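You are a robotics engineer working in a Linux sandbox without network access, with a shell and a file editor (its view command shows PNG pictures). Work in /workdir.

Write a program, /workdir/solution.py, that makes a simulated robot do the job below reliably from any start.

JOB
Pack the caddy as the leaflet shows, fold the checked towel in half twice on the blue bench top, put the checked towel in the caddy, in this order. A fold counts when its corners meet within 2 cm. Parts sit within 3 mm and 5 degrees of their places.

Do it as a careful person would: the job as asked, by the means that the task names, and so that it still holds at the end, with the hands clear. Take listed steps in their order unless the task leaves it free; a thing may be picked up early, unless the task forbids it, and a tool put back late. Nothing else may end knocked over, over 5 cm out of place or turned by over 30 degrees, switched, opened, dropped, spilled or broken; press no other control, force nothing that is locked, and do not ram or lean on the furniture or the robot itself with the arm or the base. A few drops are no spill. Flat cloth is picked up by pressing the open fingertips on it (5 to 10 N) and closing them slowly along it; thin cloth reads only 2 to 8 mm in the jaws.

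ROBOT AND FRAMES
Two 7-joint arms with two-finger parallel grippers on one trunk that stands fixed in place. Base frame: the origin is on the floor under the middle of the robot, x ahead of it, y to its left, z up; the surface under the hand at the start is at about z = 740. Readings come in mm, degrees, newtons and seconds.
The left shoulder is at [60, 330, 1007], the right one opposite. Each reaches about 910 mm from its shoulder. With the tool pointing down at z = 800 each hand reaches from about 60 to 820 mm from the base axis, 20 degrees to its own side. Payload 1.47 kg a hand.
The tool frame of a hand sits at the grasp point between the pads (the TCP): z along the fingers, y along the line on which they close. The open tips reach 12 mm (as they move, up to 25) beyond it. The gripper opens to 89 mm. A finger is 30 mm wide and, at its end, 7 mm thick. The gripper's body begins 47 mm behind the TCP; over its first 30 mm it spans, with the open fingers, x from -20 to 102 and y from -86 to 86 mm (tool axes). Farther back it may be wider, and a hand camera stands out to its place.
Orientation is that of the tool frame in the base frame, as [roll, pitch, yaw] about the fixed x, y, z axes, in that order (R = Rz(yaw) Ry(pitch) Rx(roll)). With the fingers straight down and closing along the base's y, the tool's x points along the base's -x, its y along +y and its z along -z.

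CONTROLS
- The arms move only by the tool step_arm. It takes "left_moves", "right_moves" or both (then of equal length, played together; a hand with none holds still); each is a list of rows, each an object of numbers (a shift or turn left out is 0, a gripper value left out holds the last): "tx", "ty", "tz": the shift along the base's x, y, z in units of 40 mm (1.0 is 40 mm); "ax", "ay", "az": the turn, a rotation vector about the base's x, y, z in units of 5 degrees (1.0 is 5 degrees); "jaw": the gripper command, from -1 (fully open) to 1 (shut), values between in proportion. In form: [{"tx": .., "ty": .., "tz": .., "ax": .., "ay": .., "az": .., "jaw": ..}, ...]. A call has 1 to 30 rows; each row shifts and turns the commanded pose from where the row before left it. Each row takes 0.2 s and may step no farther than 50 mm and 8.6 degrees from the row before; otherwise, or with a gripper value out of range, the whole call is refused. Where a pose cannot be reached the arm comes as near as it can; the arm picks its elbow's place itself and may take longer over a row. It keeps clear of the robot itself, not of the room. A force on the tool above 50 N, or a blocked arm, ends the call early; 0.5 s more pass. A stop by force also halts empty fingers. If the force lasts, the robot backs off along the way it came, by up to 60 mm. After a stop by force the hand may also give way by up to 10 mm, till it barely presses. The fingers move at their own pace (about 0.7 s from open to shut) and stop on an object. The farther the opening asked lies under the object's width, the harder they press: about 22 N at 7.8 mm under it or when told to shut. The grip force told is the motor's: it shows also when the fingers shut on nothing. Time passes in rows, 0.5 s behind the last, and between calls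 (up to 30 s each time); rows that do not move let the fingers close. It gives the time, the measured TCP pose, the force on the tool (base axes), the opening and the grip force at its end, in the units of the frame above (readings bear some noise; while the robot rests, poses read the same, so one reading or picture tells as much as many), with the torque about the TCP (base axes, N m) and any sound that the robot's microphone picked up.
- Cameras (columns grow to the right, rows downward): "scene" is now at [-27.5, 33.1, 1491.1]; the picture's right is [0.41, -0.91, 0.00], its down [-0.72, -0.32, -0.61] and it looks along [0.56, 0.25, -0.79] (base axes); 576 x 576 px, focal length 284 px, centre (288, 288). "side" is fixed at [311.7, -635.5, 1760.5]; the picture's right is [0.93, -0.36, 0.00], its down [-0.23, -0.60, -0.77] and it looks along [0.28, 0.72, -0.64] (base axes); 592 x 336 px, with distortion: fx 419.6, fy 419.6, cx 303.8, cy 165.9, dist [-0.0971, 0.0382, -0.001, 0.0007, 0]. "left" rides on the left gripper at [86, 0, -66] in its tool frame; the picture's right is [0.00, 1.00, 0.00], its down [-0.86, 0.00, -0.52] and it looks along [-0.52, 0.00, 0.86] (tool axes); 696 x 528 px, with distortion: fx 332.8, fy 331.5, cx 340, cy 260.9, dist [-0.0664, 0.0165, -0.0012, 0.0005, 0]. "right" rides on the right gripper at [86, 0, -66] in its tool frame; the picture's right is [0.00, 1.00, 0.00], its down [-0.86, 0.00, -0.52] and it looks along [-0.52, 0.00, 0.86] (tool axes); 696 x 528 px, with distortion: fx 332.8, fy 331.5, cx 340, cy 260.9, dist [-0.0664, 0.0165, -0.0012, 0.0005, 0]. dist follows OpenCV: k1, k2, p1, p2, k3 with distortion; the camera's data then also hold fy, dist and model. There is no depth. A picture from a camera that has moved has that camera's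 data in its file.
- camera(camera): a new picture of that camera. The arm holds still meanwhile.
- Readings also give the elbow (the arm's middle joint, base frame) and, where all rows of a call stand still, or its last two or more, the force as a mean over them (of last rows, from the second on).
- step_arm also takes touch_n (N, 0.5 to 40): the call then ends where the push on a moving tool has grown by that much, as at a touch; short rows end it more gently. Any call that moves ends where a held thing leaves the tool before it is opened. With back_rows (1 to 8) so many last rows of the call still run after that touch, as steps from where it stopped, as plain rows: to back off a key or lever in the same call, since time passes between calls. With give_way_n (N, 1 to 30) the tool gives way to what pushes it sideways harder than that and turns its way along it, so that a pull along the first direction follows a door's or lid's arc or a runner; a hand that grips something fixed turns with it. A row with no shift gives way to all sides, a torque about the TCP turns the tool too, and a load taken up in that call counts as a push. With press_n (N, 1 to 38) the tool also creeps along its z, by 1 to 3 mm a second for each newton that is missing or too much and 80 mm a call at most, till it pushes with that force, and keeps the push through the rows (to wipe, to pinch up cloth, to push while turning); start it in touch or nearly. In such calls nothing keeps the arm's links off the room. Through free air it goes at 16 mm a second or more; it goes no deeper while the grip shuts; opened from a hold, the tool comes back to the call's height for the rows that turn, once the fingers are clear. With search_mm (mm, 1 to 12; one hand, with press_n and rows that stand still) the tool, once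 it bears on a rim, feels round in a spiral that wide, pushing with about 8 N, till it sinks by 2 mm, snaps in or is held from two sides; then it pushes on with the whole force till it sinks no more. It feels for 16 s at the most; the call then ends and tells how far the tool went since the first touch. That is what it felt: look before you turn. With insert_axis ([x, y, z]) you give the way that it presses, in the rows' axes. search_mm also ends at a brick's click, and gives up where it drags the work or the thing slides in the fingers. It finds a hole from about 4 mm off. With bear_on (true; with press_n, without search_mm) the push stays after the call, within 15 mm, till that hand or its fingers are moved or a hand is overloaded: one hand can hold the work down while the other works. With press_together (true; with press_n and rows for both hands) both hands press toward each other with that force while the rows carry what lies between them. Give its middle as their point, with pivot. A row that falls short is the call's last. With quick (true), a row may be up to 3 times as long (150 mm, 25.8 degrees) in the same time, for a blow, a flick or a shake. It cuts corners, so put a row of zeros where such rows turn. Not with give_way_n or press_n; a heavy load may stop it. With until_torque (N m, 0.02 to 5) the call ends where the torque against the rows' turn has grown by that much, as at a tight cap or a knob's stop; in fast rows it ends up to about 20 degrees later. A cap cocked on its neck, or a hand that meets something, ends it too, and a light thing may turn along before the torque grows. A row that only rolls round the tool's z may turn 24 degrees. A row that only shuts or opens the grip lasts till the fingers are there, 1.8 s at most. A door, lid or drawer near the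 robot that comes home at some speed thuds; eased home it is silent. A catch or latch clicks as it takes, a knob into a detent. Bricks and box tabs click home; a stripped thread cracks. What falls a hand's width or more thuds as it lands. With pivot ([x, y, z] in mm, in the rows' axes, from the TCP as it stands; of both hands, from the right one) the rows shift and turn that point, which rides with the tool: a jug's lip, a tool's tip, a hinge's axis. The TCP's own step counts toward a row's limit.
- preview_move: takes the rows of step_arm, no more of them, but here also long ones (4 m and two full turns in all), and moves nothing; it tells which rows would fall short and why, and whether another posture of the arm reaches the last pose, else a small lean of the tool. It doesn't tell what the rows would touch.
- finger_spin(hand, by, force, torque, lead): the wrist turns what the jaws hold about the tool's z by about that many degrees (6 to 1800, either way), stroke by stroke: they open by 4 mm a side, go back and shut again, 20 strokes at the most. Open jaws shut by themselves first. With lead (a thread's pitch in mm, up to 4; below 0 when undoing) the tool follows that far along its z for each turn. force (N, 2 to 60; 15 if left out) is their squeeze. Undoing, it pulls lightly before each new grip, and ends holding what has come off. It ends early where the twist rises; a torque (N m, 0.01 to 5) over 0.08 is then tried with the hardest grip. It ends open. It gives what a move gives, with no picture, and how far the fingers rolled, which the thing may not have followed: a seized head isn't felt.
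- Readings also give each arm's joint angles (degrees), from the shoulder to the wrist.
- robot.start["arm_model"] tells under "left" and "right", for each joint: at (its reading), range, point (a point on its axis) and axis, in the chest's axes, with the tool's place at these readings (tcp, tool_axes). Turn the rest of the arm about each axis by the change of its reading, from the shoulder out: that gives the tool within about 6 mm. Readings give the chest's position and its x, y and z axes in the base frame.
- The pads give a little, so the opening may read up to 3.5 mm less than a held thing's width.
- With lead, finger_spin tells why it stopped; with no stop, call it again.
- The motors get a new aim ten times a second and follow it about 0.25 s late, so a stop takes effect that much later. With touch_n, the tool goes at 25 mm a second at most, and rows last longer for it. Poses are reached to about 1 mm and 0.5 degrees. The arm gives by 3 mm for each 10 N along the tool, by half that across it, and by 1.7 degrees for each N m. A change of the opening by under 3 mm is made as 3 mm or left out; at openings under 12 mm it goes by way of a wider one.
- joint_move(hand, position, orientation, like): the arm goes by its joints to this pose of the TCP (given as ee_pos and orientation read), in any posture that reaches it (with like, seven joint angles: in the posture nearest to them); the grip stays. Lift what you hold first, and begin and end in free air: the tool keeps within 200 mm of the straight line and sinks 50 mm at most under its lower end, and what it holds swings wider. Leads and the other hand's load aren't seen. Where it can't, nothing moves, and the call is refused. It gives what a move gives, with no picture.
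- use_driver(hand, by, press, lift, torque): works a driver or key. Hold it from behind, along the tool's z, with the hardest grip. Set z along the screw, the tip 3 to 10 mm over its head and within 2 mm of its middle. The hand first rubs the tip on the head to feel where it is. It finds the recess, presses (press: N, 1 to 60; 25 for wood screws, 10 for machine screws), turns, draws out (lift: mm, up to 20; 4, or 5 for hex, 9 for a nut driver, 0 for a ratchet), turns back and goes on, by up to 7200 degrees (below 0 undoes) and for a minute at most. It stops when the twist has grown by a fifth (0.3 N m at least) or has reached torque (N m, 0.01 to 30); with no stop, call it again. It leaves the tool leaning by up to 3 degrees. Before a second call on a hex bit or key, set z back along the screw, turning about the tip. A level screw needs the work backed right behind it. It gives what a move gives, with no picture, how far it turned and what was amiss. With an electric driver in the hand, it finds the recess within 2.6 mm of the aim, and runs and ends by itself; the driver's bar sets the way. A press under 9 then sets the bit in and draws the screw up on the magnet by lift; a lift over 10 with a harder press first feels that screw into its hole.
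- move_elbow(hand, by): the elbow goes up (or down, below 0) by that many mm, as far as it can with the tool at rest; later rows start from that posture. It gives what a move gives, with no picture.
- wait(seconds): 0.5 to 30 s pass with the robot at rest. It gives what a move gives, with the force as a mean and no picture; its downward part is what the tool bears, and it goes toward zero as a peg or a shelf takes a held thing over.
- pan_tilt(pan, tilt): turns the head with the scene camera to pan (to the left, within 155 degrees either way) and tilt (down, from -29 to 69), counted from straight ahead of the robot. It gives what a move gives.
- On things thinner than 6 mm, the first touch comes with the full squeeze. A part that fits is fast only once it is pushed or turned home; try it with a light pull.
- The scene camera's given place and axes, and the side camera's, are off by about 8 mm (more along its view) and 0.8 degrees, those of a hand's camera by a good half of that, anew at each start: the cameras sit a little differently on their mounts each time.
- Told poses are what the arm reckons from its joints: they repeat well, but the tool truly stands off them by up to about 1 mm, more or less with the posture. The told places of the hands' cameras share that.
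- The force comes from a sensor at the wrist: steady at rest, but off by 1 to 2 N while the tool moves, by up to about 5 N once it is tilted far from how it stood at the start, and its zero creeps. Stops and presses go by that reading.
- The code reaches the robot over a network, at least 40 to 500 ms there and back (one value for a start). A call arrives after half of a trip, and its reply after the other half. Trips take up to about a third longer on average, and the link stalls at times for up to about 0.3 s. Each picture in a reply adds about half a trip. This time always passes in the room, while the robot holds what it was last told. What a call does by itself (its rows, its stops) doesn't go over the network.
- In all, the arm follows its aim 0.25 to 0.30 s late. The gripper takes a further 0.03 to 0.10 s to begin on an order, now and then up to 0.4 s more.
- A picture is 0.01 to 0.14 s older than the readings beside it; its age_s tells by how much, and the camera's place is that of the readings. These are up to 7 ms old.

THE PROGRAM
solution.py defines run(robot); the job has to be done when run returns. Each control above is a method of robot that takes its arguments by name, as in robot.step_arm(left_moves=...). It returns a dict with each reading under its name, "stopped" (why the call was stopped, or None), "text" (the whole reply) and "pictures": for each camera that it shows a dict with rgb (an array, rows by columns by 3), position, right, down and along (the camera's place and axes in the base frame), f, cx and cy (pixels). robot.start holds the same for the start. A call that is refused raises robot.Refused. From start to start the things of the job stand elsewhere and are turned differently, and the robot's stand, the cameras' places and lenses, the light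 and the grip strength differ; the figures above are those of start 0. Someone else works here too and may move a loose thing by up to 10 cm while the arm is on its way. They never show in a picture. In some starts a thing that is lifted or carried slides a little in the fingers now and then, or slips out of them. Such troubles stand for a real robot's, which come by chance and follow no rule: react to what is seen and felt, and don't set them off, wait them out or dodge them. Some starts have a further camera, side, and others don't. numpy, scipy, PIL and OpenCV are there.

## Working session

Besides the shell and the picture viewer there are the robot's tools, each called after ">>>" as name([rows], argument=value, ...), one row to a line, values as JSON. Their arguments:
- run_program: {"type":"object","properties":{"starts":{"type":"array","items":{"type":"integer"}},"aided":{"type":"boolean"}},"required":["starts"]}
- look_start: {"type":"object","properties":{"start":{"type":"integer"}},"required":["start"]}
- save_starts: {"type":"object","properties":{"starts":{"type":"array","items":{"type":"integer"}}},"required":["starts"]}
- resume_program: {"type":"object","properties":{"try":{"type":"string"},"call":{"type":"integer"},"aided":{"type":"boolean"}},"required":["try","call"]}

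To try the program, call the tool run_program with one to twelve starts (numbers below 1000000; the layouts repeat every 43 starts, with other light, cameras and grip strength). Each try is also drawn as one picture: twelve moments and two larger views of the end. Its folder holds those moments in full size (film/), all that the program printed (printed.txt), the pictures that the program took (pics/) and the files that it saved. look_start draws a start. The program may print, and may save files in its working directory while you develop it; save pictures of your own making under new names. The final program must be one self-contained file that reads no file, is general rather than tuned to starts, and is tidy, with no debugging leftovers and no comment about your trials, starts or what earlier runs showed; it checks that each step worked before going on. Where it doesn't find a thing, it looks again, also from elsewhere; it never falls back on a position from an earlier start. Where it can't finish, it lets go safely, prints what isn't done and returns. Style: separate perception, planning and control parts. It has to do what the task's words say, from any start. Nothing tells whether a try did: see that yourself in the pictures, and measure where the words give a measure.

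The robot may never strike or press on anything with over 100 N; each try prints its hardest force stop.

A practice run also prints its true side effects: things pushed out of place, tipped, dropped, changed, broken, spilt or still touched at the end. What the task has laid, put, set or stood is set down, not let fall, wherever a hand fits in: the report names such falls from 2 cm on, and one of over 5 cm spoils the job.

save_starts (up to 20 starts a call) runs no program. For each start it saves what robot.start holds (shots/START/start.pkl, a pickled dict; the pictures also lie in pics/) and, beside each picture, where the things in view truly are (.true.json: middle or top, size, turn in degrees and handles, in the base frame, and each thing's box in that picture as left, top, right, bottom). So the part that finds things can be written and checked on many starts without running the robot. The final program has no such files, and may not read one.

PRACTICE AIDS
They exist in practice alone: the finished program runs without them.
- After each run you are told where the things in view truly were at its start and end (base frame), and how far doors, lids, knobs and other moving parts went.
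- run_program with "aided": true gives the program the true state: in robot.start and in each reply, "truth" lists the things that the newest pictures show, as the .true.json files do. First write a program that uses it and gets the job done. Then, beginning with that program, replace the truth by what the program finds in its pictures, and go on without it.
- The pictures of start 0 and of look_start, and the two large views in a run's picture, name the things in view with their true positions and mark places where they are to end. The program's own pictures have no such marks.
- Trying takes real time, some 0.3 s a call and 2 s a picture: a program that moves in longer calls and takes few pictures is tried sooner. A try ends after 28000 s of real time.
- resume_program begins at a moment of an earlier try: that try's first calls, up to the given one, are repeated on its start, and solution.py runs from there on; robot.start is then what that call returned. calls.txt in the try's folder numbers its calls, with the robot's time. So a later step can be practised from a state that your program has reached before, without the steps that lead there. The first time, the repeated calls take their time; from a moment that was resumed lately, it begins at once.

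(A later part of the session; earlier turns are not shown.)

```bash
cd /workdir; cat src/d_ctrl.py; sed -n 300,330p src/e_job.py
```

```text
# ======================================================================================
# Control
# ======================================================================================

EASY_POSTURE = [0.0, -10.0, 0.0, 105.0, 0.0, 90.0, 0.0]
WOUND, STUCK = 70, 130
GIVE_PER_NEWTON = 0.5


def jaw_command(opening):
    return float(np.clip(1 - 2 * opening / FULL_OPENING, -1, 1))


def row_from(start, goal):
    turn = Rotation.from_matrix(axes_of(goal) @ axes_of(start).T).as_rotvec(degrees=True)
    return dict(zip(("tx", "ty", "tz", "ax", "ay", "az"), map(float, [*(goal - start)[:3] / 40, *turn / 5])))


def pause(rows):
    return [{"tx": 0.0}] * rows


class Hands:
    """The two arms, moved by poses."""

    def __init__(self, robot):
        self.robot = robot
        self.level = USUAL_BENCH_HEIGHT
        self.state = robot.wait(seconds=0.5)

    def pose(self, hand):
        position = self.state[f"{hand}_ee_pos"] - UP * self.level
        roll, pitch, yaw = self.state[f"{hand}_orientation"]
        wound = outward(hand, position) + SIDE[hand] * self.state[f"{hand}_joint angles"][6]
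        return pose_of(*position, wound + wrap(yaw - wound), -pitch, wrap(roll - 180))

    def opening(self, hand):
        return self.state[f"{hand}_grip_width"]

    def force(self, hand):
        return np.array(self.state[f"{hand}_contact_force"])

    def picture(self, hand):
        return self.robot.camera(camera=hand)["pictures"][hand]

    def rows(self, paths, step, turn):
        """Rows that lead each hand through its poses, all hands in time with each other."""
        rows = {hand: [] for hand in paths}
        current = {hand: self.pose(hand) for hand in paths}
        for goals in zip(*paths.values()):
            count = max(len(between(current[hand], goal, step, turn)) for hand, goal in zip(paths, goals))
            for hand, goal in zip(paths, goals):
                poses = np.linspace(current[hand], goal, count + 1)
                if length(goal - current[hand]) > 0.05 or len(paths) > 1:
                    rows[hand] += [row_from(a, b) for a, b in zip(poses, poses[1:])]
                current[hand] = goal
        return {hand: hand_rows or pause(1) for hand, hand_rows in rows.items()}

    def play(self, rows, **options):
        """Plays rows of any number. Tells why they were stopped, if they were."""
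        for first in range(0, len(next(iter(rows.values()))), 30):
            try:
                self.state = self.robot.step_arm(**{f"{hand}_moves": rows[hand][first:first + 30] for hand in rows}, **options)
            except self.robot.Refused as refusal:
                raise Trouble(str(refusal)) from refusal
            if self.state["stopped"]:
                break
        return self.state["stopped"]

    def move_both(self, paths, step=40, turn=8, opening=None, settle=0, slack=1):
        """Moves through free air, and checks the arrival."""
        rows = {hand: hand_rows + pause(settle) for hand, hand_rows in self.rows(paths, step, turn).items()}
        if opening is not None:
            rows = {hand: [dict(row, jaw=jaw_command(opening)) for row in hand_rows] for hand, hand_rows in rows.items()}
        stopped = self.play(rows)
        if stopped:
            raise Trouble(stopped)
        for hand, path in paths.items():
            if not self.is_at(hand, path[-1], slack):
                raise Trouble(f"the {hand} hand did not get to its pose")

    def is_at(self, hand, pose, slack=1):
        miss = self.pose(hand) - pose
        return length(miss[:3]) < 9 * slack and length(wrap(miss[3:])) < 5 * slack

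    def move(self, hand, *path, **options):
        self.move_both({hand: path}, **options)

    def feel(self, hand, goal, force, step=5):
        """Moves slowly toward goal. Tells whether the hand touched something on the way."""
        return bool(self.play(self.rows({hand: [goal]}, step, 4), touch_n=force))

    def grip(self, hands, openings, **options):
        """Takes the jaws through the openings, one a row."""
        self.play({hand: [{"jaw": jaw_command(opening)} for opening in openings] for hand in hands}, **options)

    def shut(self, hands, start, end, step, **options):
        """Closes the jaws slowly from one opening to another, and then grips."""
        self.grip(hands, [*np.arange(start, end, -step), 0, 0, 0, 0], **options)

    def holds(self, hand):
        return self.state[f"{hand}_gripper_force"] > 4 and self.opening(hand) > 1

    def push_home(self, hand, radius):
        """Presses down and feels round for a hole, and then backs away from the side load that is left."""
        before = self.force(hand)
        self.play({hand: pause(3)}, press_n=10, search_mm=radius, insert_axis=[0, 0, -1])
        load = np.clip(self.force(hand) - before, -14, 14)
        self.play({hand: [row_from(np.zeros(6), pose_of(*load[:2] * GIVE_PER_NEWTON, 0))] + pause(1)})

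    def slide(self, hand, change, force):
        """Keeps pressing with the fingertips while the pose changes."""
        start = self.pose(hand)
        poses = [start, *between(start, start + change, 12, 5)]
        self.play({hand: pause(3) + [row_from(a, b) for a, b in zip(poses, poses[1:])] + pause(2)}, press_n=force)

    def put_down(self, hand):
        """Lowers what the hand holds till it rests, lets it go and rises."""
        if self.holds(hand):
            pose = self.pose(hand)
            self.feel(hand, pose_of(*pose[:2], TIP_LENGTH + 3, *pose[3:]), 3)
        self.grip([hand], [min(self.opening(hand) + 20, FULL_OPENING)] * 3)
        pose = self.pose(hand)
        rise = max(170 - pose[2], 0)
        inward = -heading(outward(hand, pose)) * max(-reach_to_spare(hand, shifted(pose, z=rise)), 0)
        self.play(self.rows({hand: [shifted(pose, z=rise / 2), shifted(pose, *inward, rise)]}, 20, 8))

    def winding(self, hand):
        """How far the joints that turn along the arm have drifted from the middle of their ranges."""
        angles = self.state[f"{hand}_joint angles"]
        return max(abs(angles[0]) - 30, abs(angles[2]), abs(angles[4]) - 30)

    def tool_at(self, hand, angles):
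        """The tool's position and orientation, as the robot reads them, at these joint angles."""
        model, chest = self.robot.start["arm_model"][hand], np.array(self.state["chest axes"]).T
        position, axes = np.array(model["tcp"]), np.array(model["tool_axes"]).T
        for change, point, axis in list(zip(angles - model["at"], model["point"], model["axis"]))[::-1]:
            turn = Rotation.from_rotvec(change * np.array(axis), degrees=True).as_matrix()
            position, axes = point + turn @ (position - point), turn @ axes
        return self.state["chest position"] + chest @ position, Rotation.from_matrix(chest @ axes).as_euler("xyz", degrees=True)

    def swing(self, hand, position, orientation, like):
        """Moves by the joints. Tells whether that could be done."""
        try:
            self.state = self.robot.joint_move(hand=hand, position=list(map(float, position)),
                                               orientation=list(map(float, orientation)), like=list(map(float, like)))
        except self.robot.Refused:
            return False
        return True

    def unwind(self, hand):
        """Takes the arm to its easy posture: at once, or else by stages that turn a flipped wrist back.
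        The hand has to be far from everything."""
        rest = self.state[f"{hand}_ee_pos"], self.state[f"{hand}_orientation"]
        if self.swing(hand, *rest, EASY_POSTURE):
            return
        start = np.array(self.state[f"{hand}_joint angles"])
        stages = [start] + [np.array([0, -25, 0, 120, twist * start[4], bend, twist * start[6]])
                            for twist, bend in ((1, 0.4 * start[5]), (1, 35), (0, 40))]
        for stage, following in zip(stages, stages[1:]):
            for angles in ((stage + following) / 2, following):
                self.swing(hand, *self.tool_at(hand, angles), angles)
        self.swing(hand, *rest, EASY_POSTURE)
        self.last_seen[kind] = part.middle + plan.shift

    def approach(self, part, pose, opening):
        """Hovers over the part and looks at it closely. Gives the part, if it is where it was thought to be."""
        scene, lookout, kind = self.scene, self.lookout, part.kind
        lookout.go(shifted(pose, z=headroom(part)), opening)
        views = [lookout.look()]
        scene.note(kind, part)
        before = dict(scene.loose)
        lookout.follow_parts(views)
        rating, found = refine_part(sights_of(views, scene.without(kind).parts, part.middle), scene.loose.get(kind, part))
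        self.last_seen[kind] = part.middle
        if rating < 0.4:
            scene.note(kind)
            return None
        scene.note(kind, found)
        unchanged = all(length(other.foot - before[other.kind].foot) < 9 for other in scene.loose.values())
        return found if unchanged and abs(found.lean - part.lean) < 1 else None

    def take(self, part, grasp):
        """Goes down round the part and grasps it, which centres it between the pads."""
        hands, kind = self.hands, part.kind
        self.scene.note(kind)
        hands.move("left", shifted(grasp, z=headroom(part) - 8), step=15)
        if hands.feel("left", grasp, 6) and hands.pose("left")[2] > grasp[2] + 4:
            raise Trouble("the fingers met something on their way down")
        hands.shut(["left"], approach_opening(kind) - 5, 2 * kind.grip_radius - 5, 5)
        if not self.has_in_hand(kind) or hands.opening("left") > 2 * kind.grip_radius + (12 if part.askew else 4):
            raise Trouble("the fingers did not close on it")
        self.grasp = hands.pose("left")
        closing = axes_of(self.grasp)[:, 1]
```

```bash
cd /workdir; awk 'length>126 {print FILENAME":"FNR": "length}' src/*.py; cat dev/ed.py; cat dev/py
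```

```text
src/a_base.py:233: 132
src/b1_view.py:25: 128
src/b1_view.py:32: 130
src/b3_parts.py:25: 133
src/b3_parts.py:78: 142
src/b3_parts.py:136: 137
src/b3_parts.py:167: 131
src/b3_parts.py:181: 131
src/b4_bench.py:9: 134
src/b4_bench.py:49: 134
src/c_plan.py:79: 128
src/c_plan.py:152: 131
src/c_plan.py:161: 133
src/c_plan.py:219: 132
src/c_plan.py:269: 128
src/c_plan.py:279: 130
src/c_plan.py:282: 128
src/c_plan.py:291: 128
src/c_plan.py:335: 139
src/c_plan.py:394: 131
src/c_plan.py:417: 136
src/c_plan.py:420: 142
src/c_plan.py:441: 130
src/c_plan.py:445: 134
src/c_plan.py:450: 135
src/d_ctrl.py:63: 127
src/d_ctrl.py:140: 128
src/e_job.py:29: 129
src/e_job.py:90: 135
src/e_job.py:133: 132
def edit(f,*pairs):
    f='/workdir/'+f; s=open(f).read()
    for a,b in pairs:
        if isinstance(a,tuple): i=s.index(a[0]); j=s.index(a[1],i) if a[1] else len(s); s=s[:i]+b+s[j:]
        else: assert a in s,a; s=s.replace(a,b)
    open(f,'w').write(s)
#!/bin/bash
cd /workdir/dev; PYTHONPATH=/workdir/dev:$PYTHONPATH exec python "$@"
```

```bash
cd /workdir; cat src/a_base.py src/b1_view.py
```

```text
"""Pack the caddy as its leaflet shows, fold the checked towel twice and lay it in the caddy's tray.

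Lengths are in mm and angles in degrees, along the base's axes, but heights count from the bench top.
A pose is [x, y, z, azimuth, tilt, roll]: the tool's x (the camera's side) points to the azimuth, a
tilt leans the fingers that way, and a roll leans them 90 degrees to the left of it.
"""
from dataclasses import dataclass, field, replace
from functools import cached_property, lru_cache
from itertools import islice, product

import cv2
import numpy as np
from scipy.optimize import least_squares
from scipy.spatial.transform import Rotation


# ======================================================================================
# The things of the job
# ======================================================================================

@dataclass(frozen=True)
class Kind:
    """A part. Its profile lists, from the foot up, (top height, lower radius, upper radius, colour).
    Its mark is the colour to look for and the height at which it shows."""
    name: str
    seat: tuple
    profile: tuple
    tip_height: float
    grip_radius: float
    mark: tuple
    on_peg: bool = False

    @property
    def height(self):
        return self.profile[-1][0]

    @property
    def radius(self):
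        return max(section[1] for section in self.profile)

    @property
    def stands_on_head(self):
        return self.profile[-1][2] > 0.8 * self.radius and self.profile != self.profile[:1]

    @property
    def sections(self):
        bottoms = [0] + [section[0] for section in self.profile]
        return [(bottom, *section) for bottom, section in zip(bottoms, self.profile)]


# In the leaflet's order, with their seats in the caddy's frame.
KINDS = (
    Kind("tape roll", (-30.1, 126.1), ((19, 27, 27, "yellow"),), 2.5, 27, ("yellow", 19), on_peg=True),
    Kind("oil bottle", (-94.1, 126.1), ((21, 17, 17, "amber"), (57, 17, 17, "label"), (66, 17, 17, "amber"),
                                        (77, 17, 8, "amber"), (110, 8, 3, "red")), 44, 17, ("amber", 66)),
    Kind("torch", (94.1, 126.1), ((26, 20, 20, "black"), (36, 20, 14, "black"), (108, 14, 14, "red"),
                                  (110, 7, 7, "black")), 48, 14, ("red", 85)),
    Kind("capacitor", (32.0, 126.1), ((60, 14, 14, "white"), (69, 8, 8, None)), 29, 14, ("white", 50)),
    Kind("solder tube", (-30.1, 65.1), ((63, 11, 11, "label"), (74, 11.5, 11.5, "orange")), 36, 11.5, ("orange", 70)),
    Kind("grease tin", (-94.1, 65.1), ((1, 23, 23, "white"), (47, 24, 24, "green")), 26, 24, ("green", 24)),
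    Kind("fuse tube", (94.1, 65.1), ((20, 13, 13, "purple"), (41, 13, 13, "label"), (54, 13.5, 13.5, "purple")),
         26, 13.5, ("purple", 50)),
    Kind("wire reel", (32.0, 65.1), ((4, 22, 22, "blue"), (46, 21, 21, "copper"), (50, 22, 22, "blue")),
         26, 22, ("copper", 25)),
)

# Each colour is one or more ranges of hue, saturation and value, once the bench has been given BENCH_RGB.
BENCH_RGB = np.array([74.0, 92.0, 108.0])
COLOURS = {
    "bench": [(198, 216, 0.16, 0.42, 45, 170)],
    "wood": [(24, 37, 0.28, 0.6, 45, 215)],
    "cloth": [(-12, 15, 0.2, 0.75, 75, 400), (-180, 180, 0, 0.22, 165, 400)],
    "check": [(-12, 12, 0.4, 0.72, 75, 400)],
    "white": [(-180, 180, 0, 0.14, 70, 400)],
    "label": [(-180, 180, 0, 0.2, 45, 400)],
    "black": [(-180, 180, 0, 1, 0, 50)],
    "red": [(-8, 9, 0.5, 0.9, 45, 400)],
    "copper": [(14, 26, 0.63, 1, 35, 400)],
    "orange": [(21, 33, 0.6, 0.85, 100, 400), (21, 58, 0.28, 0.7, 230, 400)],
    "amber": [(38, 55, 0.42, 0.85, 45, 400)],
    "yellow": [(42, 53, 0.55, 0.95, 60, 400), (42, 62, 0.3, 0.95, 230, 400)],
    "green": [(128, 160, 0.22, 0.6, 35, 400)],
    "blue": [(209, 224, 0.47, 0.8, 40, 400), (209, 224, 0.25, 0.8, 185, 400)],
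    "purple": [(236, 275, 0.18, 0.55, 40, 400)],
}

USUAL_BENCH_HEIGHT = 835.0
BENCH_SIZE, GAP_TO_WALLS = (810.0, 1080.0), 35.0
WORK_MIDDLE = np.array([550.0, 270.0])
CADDY_HALF = (128.3, 158.3)
BLOCK_FROM_Y = 34.0
BLOCK_Z, WALL_Z, FLOOR_Z, PEG_Z = 30.0, 39.5, 8.0, 52.0
PEG_RADIUS, HOLE_PLAY = 15.5, 0.5
TRAY_MIDDLE, TRAY_HALF = (0.0, -58.0), (119.0, 91.0)
LEAFLET_HALF_WIDTH, LEAFLET_DEPTH, LEAFLET_HEIGHT, LEAFLET_LEAN = 210.0, 193.0, 265.0, 134.0

TOWEL_Z, OVERHANG, TOWARD_CORNERS = 1.5, 20.0, 36.0

SIDE = {"left": 1, "right": -1}
SHOULDER = {"left": np.array([60.0, 330.0, 172.0]), "right": np.array([60.0, -330.0, 172.0])}
FULL_OPENING, TIP_LENGTH = 89.0, 24.5
CAMERA_IN_HAND = np.array([86.0, 0.0, -66.0])
WRIST_IN_HAND, WRIST_RADIUS = np.array([-76.0, 0.0, -247.0]), 72.0
UP = np.array([0.0, 0.0, 1.0])


class Trouble(Exception):
    """A step did not work."""


# ======================================================================================
# Geometry
# ======================================================================================

def wrap(angle):
    return (angle + 180) % 360 - 180


def heading(angle):
    return np.array([np.cos(np.radians(angle)), np.sin(np.radians(angle))])


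def bearing(vector):
    return float(np.degrees(np.arctan2(vector[1], vector[0])))


def leaning(azimuths, leans):
    """Directions that lean from upright toward the azimuths."""
    return at_height((heading(azimuths) * np.sin(np.radians(leans))).T, np.cos(np.radians(leans)))


def length(vector):
    return float(np.linalg.norm(vector))


def unit(vectors):
    return vectors / np.maximum(np.linalg.norm(vectors, axis=-1, keepdims=True), 1e-9)


def at_height(points, z):
    points = np.asarray(points, float)[..., :2]
    return np.concatenate([points, np.broadcast_to(z, points.shape[:-1])[..., None]], -1)


def pose_of(x, y, z, azimuth=0.0, tilt=0.0, roll=0.0):
    return np.array([x, y, z, azimuth, tilt, roll], float)


def shifted(pose, x=0.0, y=0.0, z=0.0):
    return pose + pose_of(x, y, z)


def axes_of(pose):
    return Rotation.from_euler("xyz", [180 + pose[5], -pose[4], pose[3]], degrees=True).as_matrix()


def between(start, goal, step, turn):
    """Evenly spaced poses after start, up to goal."""
    change = goal - start
    angle = np.hypot(abs(change[3]) + abs(change[5]), change[4])
    count = int(max(1, np.ceil(length(change[:3]) / step), np.ceil(angle / turn)))
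    return [start + change * k / count for k in range(1, count + 1)]


def tip_reach(opening):
    """How far the fingertips reach beyond the TCP."""
    return np.sqrt(55 ** 2 - (opening / 2 - 9) ** 2) - 30.04


@dataclass(frozen=True)
class Frame:
    """A place and a turn in the plane of the bench."""
    x: float
    y: float
    yaw: float

    @property
    def origin(self):
        return np.array([self.x, self.y])

    @property
    def axes(self):
        return np.array([heading(self.yaw), heading(self.yaw + 90)])

    def to_base(self, points):
        return np.asarray(points, float)[..., :2] @ self.axes + self.origin

    def to_local(self, points):
        return (np.asarray(points, float)[..., :2] - self.origin) @ self.axes.T


@dataclass(frozen=True)
class Part:
    """Where a part is: the middle of its foot, and its axis from there."""
    kind: Kind
    foot: np.ndarray
    axis: np.ndarray = field(default_factory=UP.copy)

    @property
    def middle(self):
        return self.foot + self.axis * self.kind.height / 2

    @property
    def waist(self):
        """The point on its axis where it is held."""
        return self.middle + self.axis * (self.kind.tip_height + 17 - self.kind.height / 2) * np.sign(95 - self.lean)

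    @property
    def mark(self):
        return self.foot + self.axis * self.kind.mark[1]

    @property
    def lean(self):
        return float(np.degrees(np.arccos(np.clip(self.axis[2], -1, 1))))

    @property
    def standing(self):
        return abs(self.lean - 90) > 80

    @property
    def lying(self):
        return abs(self.lean - 90) < 3

    @property
    def askew(self):
        return not self.standing and not self.lying

    @property
    def points(self):
        """Points on rings round its sections."""
        across = unit(np.cross(self.axis, [0.6, 0.8, 0.01]))
        ring = heading(np.arange(0, 360, 30)).T @ [across, np.cross(self.axis, across)]
        return np.concatenate([self.foot + self.axis * height + ring * radius for bottom, top, lower, upper, _ in self.kind.sections
                               for height, radius in np.linspace((bottom, lower), (top, upper), 2 + (top - bottom) // 18)])

    @property
    def ground(self):
        return self.middle[2] - abs(self.axis[2]) * self.kind.height / 2 - length(self.axis[:2]) * self.kind.radius

    def carried(self, start, goal):
        """The part after the hand that holds it has gone from one pose to another."""
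        turn = axes_of(goal) @ axes_of(start).T
        return Part(self.kind, goal[:3] + turn @ (self.foot - start[:3]), turn @ self.axis)


def seated(kind, caddy):
    return Part(kind, at_height(caddy.to_base(kind.seat), BLOCK_Z if kind.on_peg else FLOOR_Z))


def finger_outline(opening):
    """A finger's outer side from its tip to the gripper's body, as (half width in x, y, z) in the tool frame."""
    half, tip = opening / 2, tip_reach(opening)
    knuckle = (np.interp(opening, [18, 45, 89], [61, 72, 86]), np.interp(opening, [18, 45, 89], [-38, -46, -65]))
    return np.array([(15, half + 7.5, tip), (15, half + 10, tip - 20), (16, half + 26, tip - 42),
                     (20, *knuckle), (24, 54, -100)])


def rectangle(x0, x1, y0, y1):
    return np.array([(x0, y0), (x1, y0), (x1, y1), (x0, y1)], float)


def box_points(low, high, spacing):
    """Points on the faces of a box."""
    ticks = [np.linspace(a, b, int(np.ceil((b - a) / spacing)) + 1) for a, b in zip(low, high)]
    points = np.stack(np.meshgrid(*ticks), -1).reshape(-1, 3)
    return points[((points == low) | (points == high)).any(1)]


# ======================================================================================
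# Perception: pictures
# ======================================================================================

def colour_likeness(shades, colour):
    def within(value, low, high, fade):
        return np.clip(1 - np.maximum(low - value, value - high) / fade, 0, 1)

    hue, saturation, value = cv2.split(shades)
    return np.max([within(wrap(hue - (h0 + h1) / 2), (h0 - h1) / 2, (h1 - h0) / 2, 7) * within(saturation, s0, s1, 0.09)
                   * within(value, v0, v1, 25) for h0, h1, s0, s1, v0, v1 in COLOURS[colour]], 0).astype(np.float32)


def white_balance(views):
    """The gains that give the bench top its known colour."""
    pixels = np.concatenate([view.rgb[::4, ::4][view.free[::4, ::4] > 0] for view in views]) + 1
    blueness = pixels[:, 2] / pixels[:, 0]
    return BENCH_RGB / np.median(pixels[blueness > np.percentile(blueness, 62)], 0)


class View:
    """A picture of a hand's camera, rid of its distortion, with the hand's pose and opening."""

    def __init__(self, picture, pose, opening, level, mount, gains):
        self.lens = np.array([[picture["f"], 0, picture["cx"]], [0, picture.get("fy", picture["f"]), picture["cy"]], [0, 0, 1]])
        self.size = picture["rgb"].shape[1::-1]
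        maps = cv2.initUndistortRectifyMap(self.lens, np.array(picture.get("dist", np.zeros(5)), float), None,
                                           self.lens, self.size, cv2.CV_32FC1)
        self.rgb = cv2.GaussianBlur(cv2.remap(picture["rgb"].astype(np.float32), *maps, cv2.INTER_CUBIC,
                                              borderMode=cv2.BORDER_REPLICATE), (0, 0), 0.7).clip(0, 255)
        self.told_position = np.array(picture["position"]) - UP * level
        self.told_axes = Rotation.from_matrix(np.column_stack([picture[axis] for axis in ("right", "down", "along")])).as_matrix()
        self.pose, self.opening, self.gains = pose, opening, gains
        self.likenesses = {}
        self.calibrate(mount)

    def calibrate(self, mount):
        """Takes the mount as known, or as unknown if it is None."""
        self.remount(np.zeros(6) if mount is None else mount)
        self.free = self.beside_hand(24 if mount is None else 4)

    def remount(self, mount):
        """Corrects the camera's told place by a shift and a turn in its own axes."""
        self.position = self.told_position + self.told_axes @ mount[:3]
        self.axes = self.told_axes @ Rotation.from_rotvec(mount[3:6], degrees=True).as_matrix()

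    def project(self, points):
        seen = (np.asarray(points) - self.position) @ self.axes @ self.lens.T
        return np.clip(seen[..., :2] / np.maximum(seen[..., 2:], 1.0), -4000, 4000)

    def on_plane(self, pixels, z):
        rays = at_height(pixels, 1.0) @ np.linalg.inv(self.lens).T @ self.axes.T
        return self.position + rays * ((z - self.position[2]) / np.minimum(rays[..., 2:], -0.05))

    def sample(self, image, pixels):
        """The image's values at the pixels, and zero outside it."""
        flat = np.asarray(pixels, np.float32).reshape(-1, 2)
        padded = np.concatenate([flat, np.zeros((-len(flat) % 512 or 512, 2), np.float32)]).reshape(-1, 512, 2)
        values = cv2.remap(image, padded, None, cv2.INTER_LINEAR)
        return values.reshape(-1, *image.shape[2:])[:len(flat)].reshape(*pixels.shape[:-1], *image.shape[2:])

    def blank(self, value=0.0):
        return np.full(self.size[::-1], value, np.float32)

    def paint(self, image, points, value, grow=0):
        """Fills the outline of the points' convex hull."""
        hull = cv2.convexHull(np.round(self.project(points) * 8).astype(np.int32))
        cv2.fillConvexPoly(image, hull, value, shift=3)
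        if grow:
            cv2.polylines(image, [hull], True, value, 2 * grow, shift=3)
        return image

    def beside_hand(self, grow):
        """One where the picture shows something other than the hand itself."""
        free = self.blank(1.0)
        outline, axes = finger_outline(self.opening), axes_of(self.pose)
        inner = np.interp(outline[:, 2], [-47, tip_reach(self.opening) - 40], [5, self.opening / 2])
        for side in (-1, 1):
            rings = [[(across * x, side * edge, z) for across in (-1, 1) for edge in (y, inside)]
                     for (x, y, z), inside in zip(outline, inner)]
            for ring, following in zip(rings, rings[1:]):
                self.paint(free, self.pose[:3] + np.array(ring + following) @ axes.T, 0.0, grow)
        self.paint(free, self.pose[:3] + box_points((-22, -52, -70), (22, 52, -47), 200) @ axes.T, 0.0, grow)
        free[[0, 1, -2, -1]] = free[:, [0, 1, -2, -1]] = 0
        return free

    @cached_property
    def shades(self):
        return cv2.cvtColor((self.rgb * self.gains + 3).astype(np.float32), cv2.COLOR_RGB2HSV)

    @cached_property
    def slopes(self):
        """The products xx, xy and yy of the picture's slopes, summed over its colours."""
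        levels = np.log(self.rgb * self.gains + 15).astype(np.float32)
        x, y = (cv2.Sobel(levels, -1, *order, scale=1 / 8) for order in ((1, 0), (0, 1)))
        return cv2.GaussianBlur(np.dstack([(x * x).sum(2), (x * y).sum(2), (y * y).sum(2)]), (0, 0), 0.7)

    def likeness(self, colour):
        """How much each pixel has the colour, from 0 to 1."""
        if colour not in self.likenesses:
            self.likenesses[colour] = colour_likeness(self.shades, colour)
        return self.likenesses[colour]


def from_above(views, colour, middle, reach, z, scale):
    """How much a level square round middle has the colour, from -1 to 1, and zero where no picture shows it.
    Rows run along x and columns along y."""
    ticks = np.arange(-(reach // scale), reach // scale + 1) * scale
    points = at_height(np.stack(np.meshgrid(ticks, ticks, indexing="ij"), -1) + middle[:2], z)
    votes = sum(view.sample(np.dstack([(2 * view.likeness(colour) - 1) * view.free, view.free]), view.project(points))
                for view in views)
    return votes[..., 0] / np.maximum(votes[..., 1], 1)


def find_pattern(views, pattern, middle, reach, z, yaws, scale=3):
    """For each yaw the best place, within reach of middle, for a level pattern of (colour, weight, outline) patches.
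    Gives (score up to 1, frame), best first."""
    half = int(max(np.linalg.norm(outline, axis=1).max() for _, _, outline in pattern) // scale) + 1
    plans = {colour: from_above(views, colour, middle, reach + half * scale, z, scale) for colour, _, _ in pattern}
    found = []
    for yaw in yaws:
        scores = 0
        for colour, plan in plans.items():
            kernel = np.zeros((2 * half + 1,) * 2, np.float32)
            for _, weight, outline in (patch for patch in pattern if patch[0] == colour):
                corners = (Frame(0, 0, yaw).to_base(outline) / scale + half)[:, ::-1]
                patch = cv2.fillConvexPoly(np.zeros_like(kernel), np.round(corners * 16).astype(np.int32), 1.0, shift=4)
                kernel += patch * weight / patch.sum()
            scores = scores + cv2.matchTemplate(plan, kernel, cv2.TM_CCORR)
        place = (np.array(np.unravel_index(np.argmax(scores), scores.shape)) - len(scores) // 2) * scale + middle[:2]
        found.append((scores.max() / sum(abs(weight) for _, weight, _ in pattern), Frame(*place, yaw)))
    return sorted(found, key=lambda item: -item[0])


def find_edges(view, image, free, points, across, span):
    """Where the image falls most steeply within span pixels of each point, going across.
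    Gives those pixels, the edge's normals in the picture and which of them were found."""
    pixels = view.project(points)
    along = unit(view.project(points + np.cross(across, UP)) - pixels)
    normals = along @ [[0, 1], [-1, 0]]
    normals *= np.sign(np.sum(normals * (view.project(points + across) - pixels), 1))[:, None]
    offsets = np.arange(-span - 1.5, span + 1.6, 0.5)
    lines = pixels[:, None] + offsets[:, None] * normals[:, None]
    values = sum(view.sample(image, lines + slide * along[:, None]) for slide in (-1.5, 0, 1.5)) / 3
    falls = values[:, :-4] - values[:, 4:]
    best = np.clip(np.argmax(falls * (1 - 0.3 * (offsets[2:-2] / span) ** 2), 1), 1, falls.shape[1] - 2)
    before, peak, after = (falls[np.arange(len(points)), best + k] for k in (-1, 0, 1))
    fine = np.clip(0.5 * (before - after) / np.minimum(before - 2 * peak + after, -1e-6), -1, 1)
    visible = view.sample(free, lines).min(1) > 0.99
    found = visible & (peak > 5) & (peak >= before) & (peak >= after)
    return pixels + (offsets[2:-2][best] + 0.5 * fine)[:, None] * normals, normals, found, visible
```

```bash
cd /workdir; cat src/b2_caddy.py src/b3_parts.py src/b4_bench.py
```

```text
# ======================================================================================
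# Perception: the caddy, and the camera's place on the hand
# ======================================================================================

def outline_caddy(views, middle, reach, yaws):
    """The score and the rough frame of the caddy, from its wooden outline, which looks the same half a turn on."""
    x, y = CADDY_HALF
    pattern = [("wood", 2, rectangle(-x, x, -y, y))]
    for side in (-1, 1):
        for weight, width in ((1, -15), (-1, 15)):
            pattern += [("wood", weight, rectangle(side * x, side * (x + width), -y, y)),
                        ("wood", weight, rectangle(-x, x, side * y, side * (y + width)))]
    return find_pattern(views, pattern, middle, reach, BLOCK_Z, yaws)[0]


def caddy_edges(view, caddy, packed):
    """The caddy's edges as (points, ways across them, the image that falls that way), in its own frame."""
    ring = np.array([heading(angle) for angle in range(0, 360, 10)])
    empty = [kind for kind in KINDS if not kind.on_peg and kind not in packed]
    rims = [at_height(np.array(kind.seat) + ring * (kind.profile[0][1] + HOLE_PLAY), BLOCK_Z) for kind in empty]
    eye = caddy.to_local(view.position)
    sides, outwards = [], []
    for axis in (0, 1):
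        for sign in (-1, 1):
            points = np.zeros((24, 3))
            points[:, axis] = sign * CADDY_HALF[axis]
            points[:, 1 - axis] = np.linspace(-0.92, 0.92, 24) * CADDY_HALF[1 - axis]
            if sign * eye[axis] < CADDY_HALF[axis]:
                points[:, 2] = np.where(points[:, 1] < BLOCK_FROM_Y, WALL_Z, BLOCK_Z)
            sides.append(points)
            outwards.append(np.tile(sign * np.eye(3)[axis], (24, 1)))
    edges = [(np.concatenate(sides), np.concatenate(outwards), view.rgb[..., 0] - view.rgb[..., 2])]
    if rims:
        edges.append((np.concatenate(rims), np.tile(at_height(-ring, 0), (len(rims), 1)), view.rgb[..., 0].copy()))
    return edges


def beside_parts(view, parts, grow=3):
    free = view.free.copy()
    for part in parts:
        view.paint(free, part.points, 0.0, grow)
    return free


def fit_caddy(views, scene, spans, mount=None):
    """Fits the caddy's edges to the pictures; given a mount, also the camera's place on the hand.
    Gives the caddy, how much higher it seems than it should, the mount and the share of edges that fit."""
    caddy = scene.caddy
    values = np.concatenate([[caddy.x, caddy.y, caddy.yaw, 0], [] if mount is None else mount])
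    frees = [beside_parts(view, scene.parts) for view in views]
    edges = [caddy_edges(view, caddy, scene.packed) for view in views]
    trust = np.array([0, 0, 0, 0.3] if mount is None else [0, 0, 0, 0, 0.1, 0.1, 0.1, 1, 1, 1])

    def place(values, points):
        if mount is not None:
            for view in views:
                view.remount(values[4:])
        return at_height(Frame(*values[:3]).to_base(points), points[:, 2] + values[3])

    def misses(values, matches):
        return np.concatenate([np.sum((view.project(place(values, points)) - pixels) * normals, 1)
                               for view, points, pixels, normals in matches] + [values * trust])

    for span in spans:
        matches, in_sight = [], 0
        for view, free, view_edges in zip(views, frees, edges):
            for points, across, image in view_edges:
                across = at_height(across[:, :2] @ Frame(*values[:3]).axes, 0)
                pixels, normals, found, visible = find_edges(view, image, free, place(values, points), across, span)
                matches.append((view, points[found], pixels[found], normals[found]))
                in_sight += visible.sum()
        values = least_squares(misses, values, args=(matches,), loss="cauchy", f_scale=max(0.5, span / 6), max_nfev=12).x
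    fitting = np.sum(np.abs(misses(values, matches)[:-len(values)]) < 1.2)
    return Frame(*values[:3]), values[3], values[4:], fitting / max(in_sight, 30)


# ======================================================================================
# Perception: the parts
# ======================================================================================

@lru_cache(maxsize=None)
def model_of(kind):
    """A part as seen from its own x side. The skin: points, normals as long as their patches are large, colours.
    The rims: points, the normals of the two faces that meet there, colours. The flanks: radii, heights, colours."""
    skin, rims, flanks = [], [], []
    sections = kind.sections

    def normal(section, radial):
        return unit(radial * (section[1] - section[0]) + UP * (section[2] - section[3]))

    for index, section in enumerate(sections):
        bottom, top, lower, upper, colour = section
        if colour is None:
            continue
        following = sections[index + 1] if index + 1 < len(sections) else (top, top + 1, 0, 0, None)
        count = int(np.ceil((top - bottom) / 8))
        for share in (np.arange(count) + 0.5) / count:
            radius, height = lower + (upper - lower) * share, bottom + (top - bottom) * share
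            flanks += [(side * radius, height, colour) for side in (-1, 1) if top - bottom > 5]
            for radial in at_height([heading(angle) for angle in (-60, -30, 0, 30, 60)], 0):
                skin.append((radial * radius + UP * height, normal(section, radial) * radius * (top - bottom) / count * 0.6, colour))
        for index_round, radial in enumerate(at_height([heading(angle) for angle in range(0, 360, 15)], 0)):
            ends = [(top, upper, following[2], UP)] * (upper - following[2] > 2) + [(0, lower, 0, -UP)] * (index == 0)
            for height, outer, inner, outward_axis in ends:
                rims.append((radial * outer + UP * height, normal(section, radial), outward_axis, colour))
                if index_round % 2:
                    ring = radial * (0.78 * outer + 0.22 * inner) + UP * height
                    skin.append((ring, outward_axis * (outer ** 2 - inner ** 2) * np.pi / 12, colour))
            if upper - following[2] <= 2 and colour != following[4] and index_round % 2:
                rims.append((radial * upper + UP * top, normal(section, radial), normal(following, radial), colour))
    return [[np.array(column) for column in zip(*rows)] for rows in (skin, rims, flanks)]


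def judge_part(view, free, kind, feet, axes, floor):
    """For each placing of a part: how well the picture agrees with it, what share of it is in sight, and what
    share of that has its colours. What lies below floor is hidden."""
    (skin, normals, skin_colours), (rims, first, second, rim_colours), (radii, heights, flank_colours) = model_of(kind)
    side = unit(np.cross(axes, view.position - feet))
    basis = np.stack([np.cross(side, axes), side, axes], 1)
    eye = np.einsum("nij,nj->ni", basis, view.position - feet)[:, None]

    def locate(points):
        placed = feet[:, None] + points @ basis
        pixels = view.project(placed)
        return pixels, view.sample(free, pixels), placed[..., 2] > floor - 1

    def likeness(pixels, colours):
        values = np.zeros(pixels.shape[:-1])
        for colour in set(colours):
            values[:, colours == colour] = view.sample(view.likeness(colour), pixels[:, colours == colour])
        return values

    def mean(values, weights):
        return np.sum(values * weights, 1) / np.maximum(weights.sum(1), 1e-3)

    pixels, seen, bare = locate(skin)
    facing = np.maximum(np.sum(normals * unit(eye - skin), -1), 0) * bare
    inside = mean(likeness(pixels, skin_colours), facing * seen)
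    in_sight = mean(seen, facing)

    grazing = np.clip(np.abs(radii) / np.maximum(eye[..., 0], 1), 0, 1)
    flank_normals = np.stack([grazing, np.sign(radii) * np.sqrt(1 - grazing ** 2), 0 * grazing], -1)
    faces = [np.sum(face * (eye - rims), -1) > 0 for face in (first, second)]
    steepness = eye[..., 0] / np.linalg.norm(eye - UP * heights[:, None], axis=-1) * (grazing < 1)
    count = len(feet)
    points = np.concatenate([np.tile(rims, (count, 1, 1)), flank_normals * np.abs(radii)[:, None] + UP * heights[:, None]], 1)
    tangents = np.concatenate([unit(np.cross(rims, UP)), np.tile(UP, (len(radii), 1))])
    outwards = np.concatenate([np.tile(unit(first + second), (count, 1, 1)), flank_normals], 1)
    shown = np.concatenate([faces[0] | faces[1], 2 * steepness], 1)
    outline = np.concatenate([faces[0] ^ faces[1], 2 * steepness], 1)
    pixels, seen, bare = locate(points)
    x, y = np.moveaxis(unit(view.project(feet[:, None] + (points + tangents) @ basis) - pixels), -1, 0)
    xx, xy, yy = np.moveaxis(view.sample(view.slopes, pixels), -1, 0)
    across, along = (np.sqrt(np.abs(value)) for value in (xx * y * y - 2 * xy * x * y + yy * x * x, xx * x * x + 2 * xy * x * y + yy * y * y))
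    sharpness = np.maximum(across - along, 0)
    edges = mean(sharpness / (sharpness + 0.12), shown * seen * bare)
    pixels, seen, bare = locate(points + 4 * outwards)
    outside = mean(likeness(pixels, np.concatenate([rim_colours, flank_colours])), outline * seen)
    return 0.6 * (inside - outside) + edges, in_sight, inside


def rate_part(sights, kind, feet, axes, floor=-50.0):
    """The agreement of the (view, free pixels) pairs with each placing of a part. Most of it has to be above floor."""
    judged = np.array([judge_part(view, free, kind, feet, axes, floor) for view, free in sights])
    above = feet[:, 2] + axes[:, 2] * kind.height / 2 > floor
    return np.sum(judged[:, 0] * judged[:, 1], 0) / (judged[:, 1].sum(0) + 0.12) * above


def climb(rate, steps):
    """Finds the changes that are rated best, by ever finer grids. Gives their rating and the changes."""
    grid = np.array(list(product((0, -1, 1, -2, 2) if len(steps) < 4 else (0, -1.5, 1.5), repeat=len(steps)))) * steps
    best = grid[0]
    for share in (1, 1, 0.5, 0.5, 0.25, 0.25, 0.12):
        ratings = rate(best + grid * share)
        best = best + grid[np.argmax(ratings)] * share
    return ratings.max(), best


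def sights_of(views, parts, near=None):
    """The views, each with its pixels that are not taken by the parts; given a point, only by those in front of it."""
    return [(view, beside_parts(view, [part for part in parts if near is None
                                       or length(part.middle - view.position) < length(near - view.position)]))
            for view in views]


def refine_part(sights, part, floor=-50.0, free=False):
    """The rating and the better place of a part, which keeps its lean and its height unless it is free."""
    kind, steps = part.kind, (2, 2, 5, 5, 3)[:5 if free else 2 if part.standing else 3]

    def placed(changes):
        x, y, turn, lean, z = np.pad(changes, ((0, 0), (0, 5 - len(steps)))).T
        axes = leaning(bearing(part.axis) + turn, part.lean + lean)
        return part.mark + np.column_stack([x, y, z]) - axes * kind.mark[1], axes

    rating, changes = climb(lambda rows: rate_part(sights, kind, *placed(rows), floor), steps)
    feet, axes = placed(changes[None])
    return rating, Part(kind, feet[0], axes[0])


def refine_best(sights, kind, feet, axes, floor=-50.0, free=False):
    """The rating and the place of the best part that comes of refining a few unlike ones among the placings."""
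    ratings, results = rate_part(sights, kind, feet, axes, floor), []
    while len(results) < 4 and ratings.max() > 0:
        best = np.argmax(ratings)
        results.append(refine_part(sights, Part(kind, feet[best], axes[best]), floor, free))
        ratings[(np.linalg.norm(feet - feet[best], axis=1) < 14) & (axes @ axes[best] > 0.8)] = 0
    return max(results, key=lambda result: result[0], default=(0.0, None))


def find_held_part(view, part):
    """The part in the fingers: lower than it was thought to be, if it has clearly slid down."""
    slides, shifts = (grid.reshape(-1, 1) for grid in np.meshgrid(np.arange(-6, part.kind.height - part.kind.tip_height, 2), (0, -2, 2)))
    feet = part.foot - slides * UP + shifts * at_height(heading(view.pose[3]), 0)
    ratings = rate_part([(view, view.free)], part.kind, feet, np.tile(part.axis, (len(feet), 1)), BLOCK_Z)
    slid = ratings.max() > max(ratings[slides[:, 0] < 7].max() + 0.08, 0.35)
    return replace(part, foot=part.foot - slides[ratings.argmax()] * UP * slid)


def share_in_sight(sights, part, floor=-50.0):
    return max(judge_part(view, free, part.kind, part.foot[None], part.axis[None], floor)[1][0] for view, free in sights)


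def share_in_colour(sights, part, floor):
    _, in_sight, in_colour = np.hstack([judge_part(view, free, part.kind, part.foot[None], part.axis[None], floor)
                                        for view, free in sights])
    return in_sight @ in_colour / (in_sight.sum() + 0.12)


def turned_about(kind, marks, azimuths, leans):
    """Feet and axes of a part with its mark at each of the points, leaning in each of the ways."""
    axes = leaning(*np.array(list(product(azimuths, leans))).T)
    return (marks[:, None] - axes * kind.mark[1]).reshape(-1, 3), np.tile(axes, (len(marks), 1))


def search_part(sights, kind, spots, stance):
    """The rating and the place of the part in this stance at one of the spots (x, y, height of the ground)."""
    colour, height = kind.mark
    marks = spots + UP * (kind.radius, height, kind.height - height)[stance]
    near_marks = marks[:, None] + 0.8 * kind.grip_radius * at_height(heading(np.arange(0, 360, 90)).T, 0)
    votes = 0
    for view, free in sights:
        likeness = cv2.dilate(view.likeness(colour), np.ones((5, 5))) * free
        votes += np.column_stack([view.sample(likeness, view.project(near_marks)).mean(1), view.sample(free, view.project(marks))])
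    shares = votes[:, 0] / (votes[:, 1] + 0.2)
    best = np.argsort(-shares)[:2500 if stance else 300]
    spots = spots[best[shares[best] > 0.15]]
    if not len(spots):
        return 0.0, None
    if stance:
        return refine_best(sights, kind, spots + UP * kind.height * (stance < 0), np.tile(UP * stance, (len(spots), 1)))
    return refine_best(sights, kind, *turned_about(kind, spots + UP * kind.radius, range(0, 360, 20), [90]))


def search_askew(sights, part, floor):
    """The rating and the place of a part that may lean any way, with its mark near the given part's."""
    marks = part.mark + list(product((-8, 0, 8), (-8, 0, 8), range(-27, 28, 9)))
    return refine_best(sights, part.kind, *turned_about(part.kind, marks, range(0, 360, 30), range(18, 163, 18)), floor, free=True)
# ======================================================================================
# Perception: the bench, the leaflet and the towel
# ======================================================================================

def find_bench_corner(views):
    """The bench's near right corner, if its edges show. Their paint may be worn, so brightness has the last word."""
    near, right = -200, -300
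    pattern = [("bench", 1, rectangle(near, near + 12, right, 400)), ("bench", -1, rectangle(near - 15, near, right, 400)),
               ("bench", -1, rectangle(near - 70, near - 20, right, 400)), ("cloth", -1, rectangle(near - 70, near - 20, right, 400)),
               ("bench", 1, rectangle(near, 300, right, right + 12)), ("bench", -1, rectangle(near, 300, right - 15, right))]
    corner = find_pattern(views, pattern, WORK_MIDDLE - (120, 90), 150, 0, [0])[0][1].to_base((near, right))
    for axis, channels, worn in ((0, (1, 1, 1), 10), (1, (0, 0, 1), 0)):
        across = -np.eye(3)[axis]
        points = at_height(corner, 0) + across * worn + np.arange(20, 700, 4)[:, None] * np.eye(3)[1 - axis]
        places = []
        for view in views:
            bare = view.free * (cv2.dilate(view.likeness("check"), np.ones((9, 9))) < 0.5)
            pixels, _, found, _ = find_edges(view, view.rgb @ np.float32(channels), bare.astype(np.float32), points,
                                             np.tile(across, (len(points), 1)), 9)
            places.extend(view.on_plane(pixels[found], 0)[:, axis])
        agreeing = np.abs(np.subtract.outer(places, places)) < 1.5
        if len(places) < 20 or agreeing.sum(1).max() < 20:
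            return None
        corner[axis] = np.mean(np.array(places)[agreeing[agreeing.sum(1).argmax()]])
    return corner


def find_leaflet(views):
    """The score and the frame of the leaflet: the middle of its front edge, with x pointing to its back."""
    half = LEAFLET_HALF_WIDTH
    pattern = [("white", 2, rectangle(2, 14, -half, half)), ("white", -2, rectangle(-20, -3, -half, half))]
    for side in (-1, 1):
        pattern += [("white", 0.5, rectangle(2, 14, side * (half - 40), side * (half - 3))),
                    ("white", -0.5, rectangle(-4, 8, side * (half + 8), side * (half + 45)))]
    return find_pattern(views, pattern, WORK_MIDDLE + (80, 350), 260, 0, range(-30, 31, 2))[0]


def find_towel(views, middle, reach, z, scale=1.5):
    """Points on the outline of the checked cloth, if there is any within reach of middle."""
    def disc(diameter):
        return cv2.getStructuringElement(cv2.MORPH_ELLIPSE, (int(diameter / scale) | 1,) * 2)

    cloth, red = ((from_above(views, colour, middle, reach, z, scale) > 0).astype(np.uint8) for colour in ("cloth", "check"))
    cloth = cv2.morphologyEx(cloth & cv2.dilate(red, disc(60)), cv2.MORPH_CLOSE, disc(7))
    count, patches = cv2.connectedComponents(cv2.morphologyEx(cloth, cv2.MORPH_OPEN, disc(5)))
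    reds = np.bincount(patches[(red > 0) & (patches > 0)], minlength=count) * scale ** 2
    if reds.max() < 2000:
        return None
    outline = max(cv2.findContours((patches == reds.argmax()).astype(np.uint8), cv2.RETR_EXTERNAL, cv2.CHAIN_APPROX_NONE)[0], key=len)
    return (outline[:, 0, ::-1] - len(patches) // 2) * scale + middle[:2]


def shows_all_round(views, outline, z):
    """Whether the pictures show what lies just outside the outline, so that it is not cut short."""
    outside = at_height(outline + 5 * unit(outline - outline.mean(0)), z)
    return np.mean(sum(view.sample(view.free, view.project(outside)) for view in views) < 0.5) < 0.01


def pinch_offset(view):
    """How far the middle of the towel's end is to the side of the black fingers that pinch it. It needs no
    calibrated camera, as the cloth is redder than blue and the bench is not."""
    frame, sideways = Frame(*view.pose[:2], view.pose[3]), np.arange(-160, 161)

    def colours(ahead, z):
        return view.sample(view.rgb, view.project(at_height(frame.to_base(np.stack(np.meshgrid(ahead, sideways), -1)), z)))

    below = colours(np.arange(-20, 26, 3), TOWEL_Z)
    bare = sideways[np.sum(below[..., 0] > below[..., 2], 1) < 3]
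    middle = (bare[bare < -40].max(initial=-160) + bare[bare > 40].min(initial=160)) / 2
    reds = colours([15], view.pose[2] - 14)[np.abs(sideways) < 24, 0, 0]
    fingers = np.flatnonzero(reds < 0.7 * reds.min() + 0.3 * np.percentile(reds, 80)) - len(reds) // 2
    return middle - (fingers[0] + fingers[-1]) / 2 if len(fingers) else middle


@dataclass(frozen=True)
class Cloth:
    """The smallest rectangle round the towel, and the towel's corners, from (-x, -y) round to (-x, +y)."""
    frame: Frame
    size: np.ndarray
    corners: np.ndarray

    @staticmethod
    def around(outline, yaw):
        """The rectangle's x is the side that points most nearly along yaw."""
        box = cv2.boxPoints(cv2.minAreaRect(outline.astype(np.float32)))
        frame = Frame(*box.mean(0), yaw + (bearing(box[1] - box[0]) - yaw + 45) % 90 - 45)
        local = frame.to_local(outline)
        return Cloth(frame, np.ptp(local, axis=0), outline[np.argmax(local @ rectangle(-1, 1, -1, 1).T, 0)])
```

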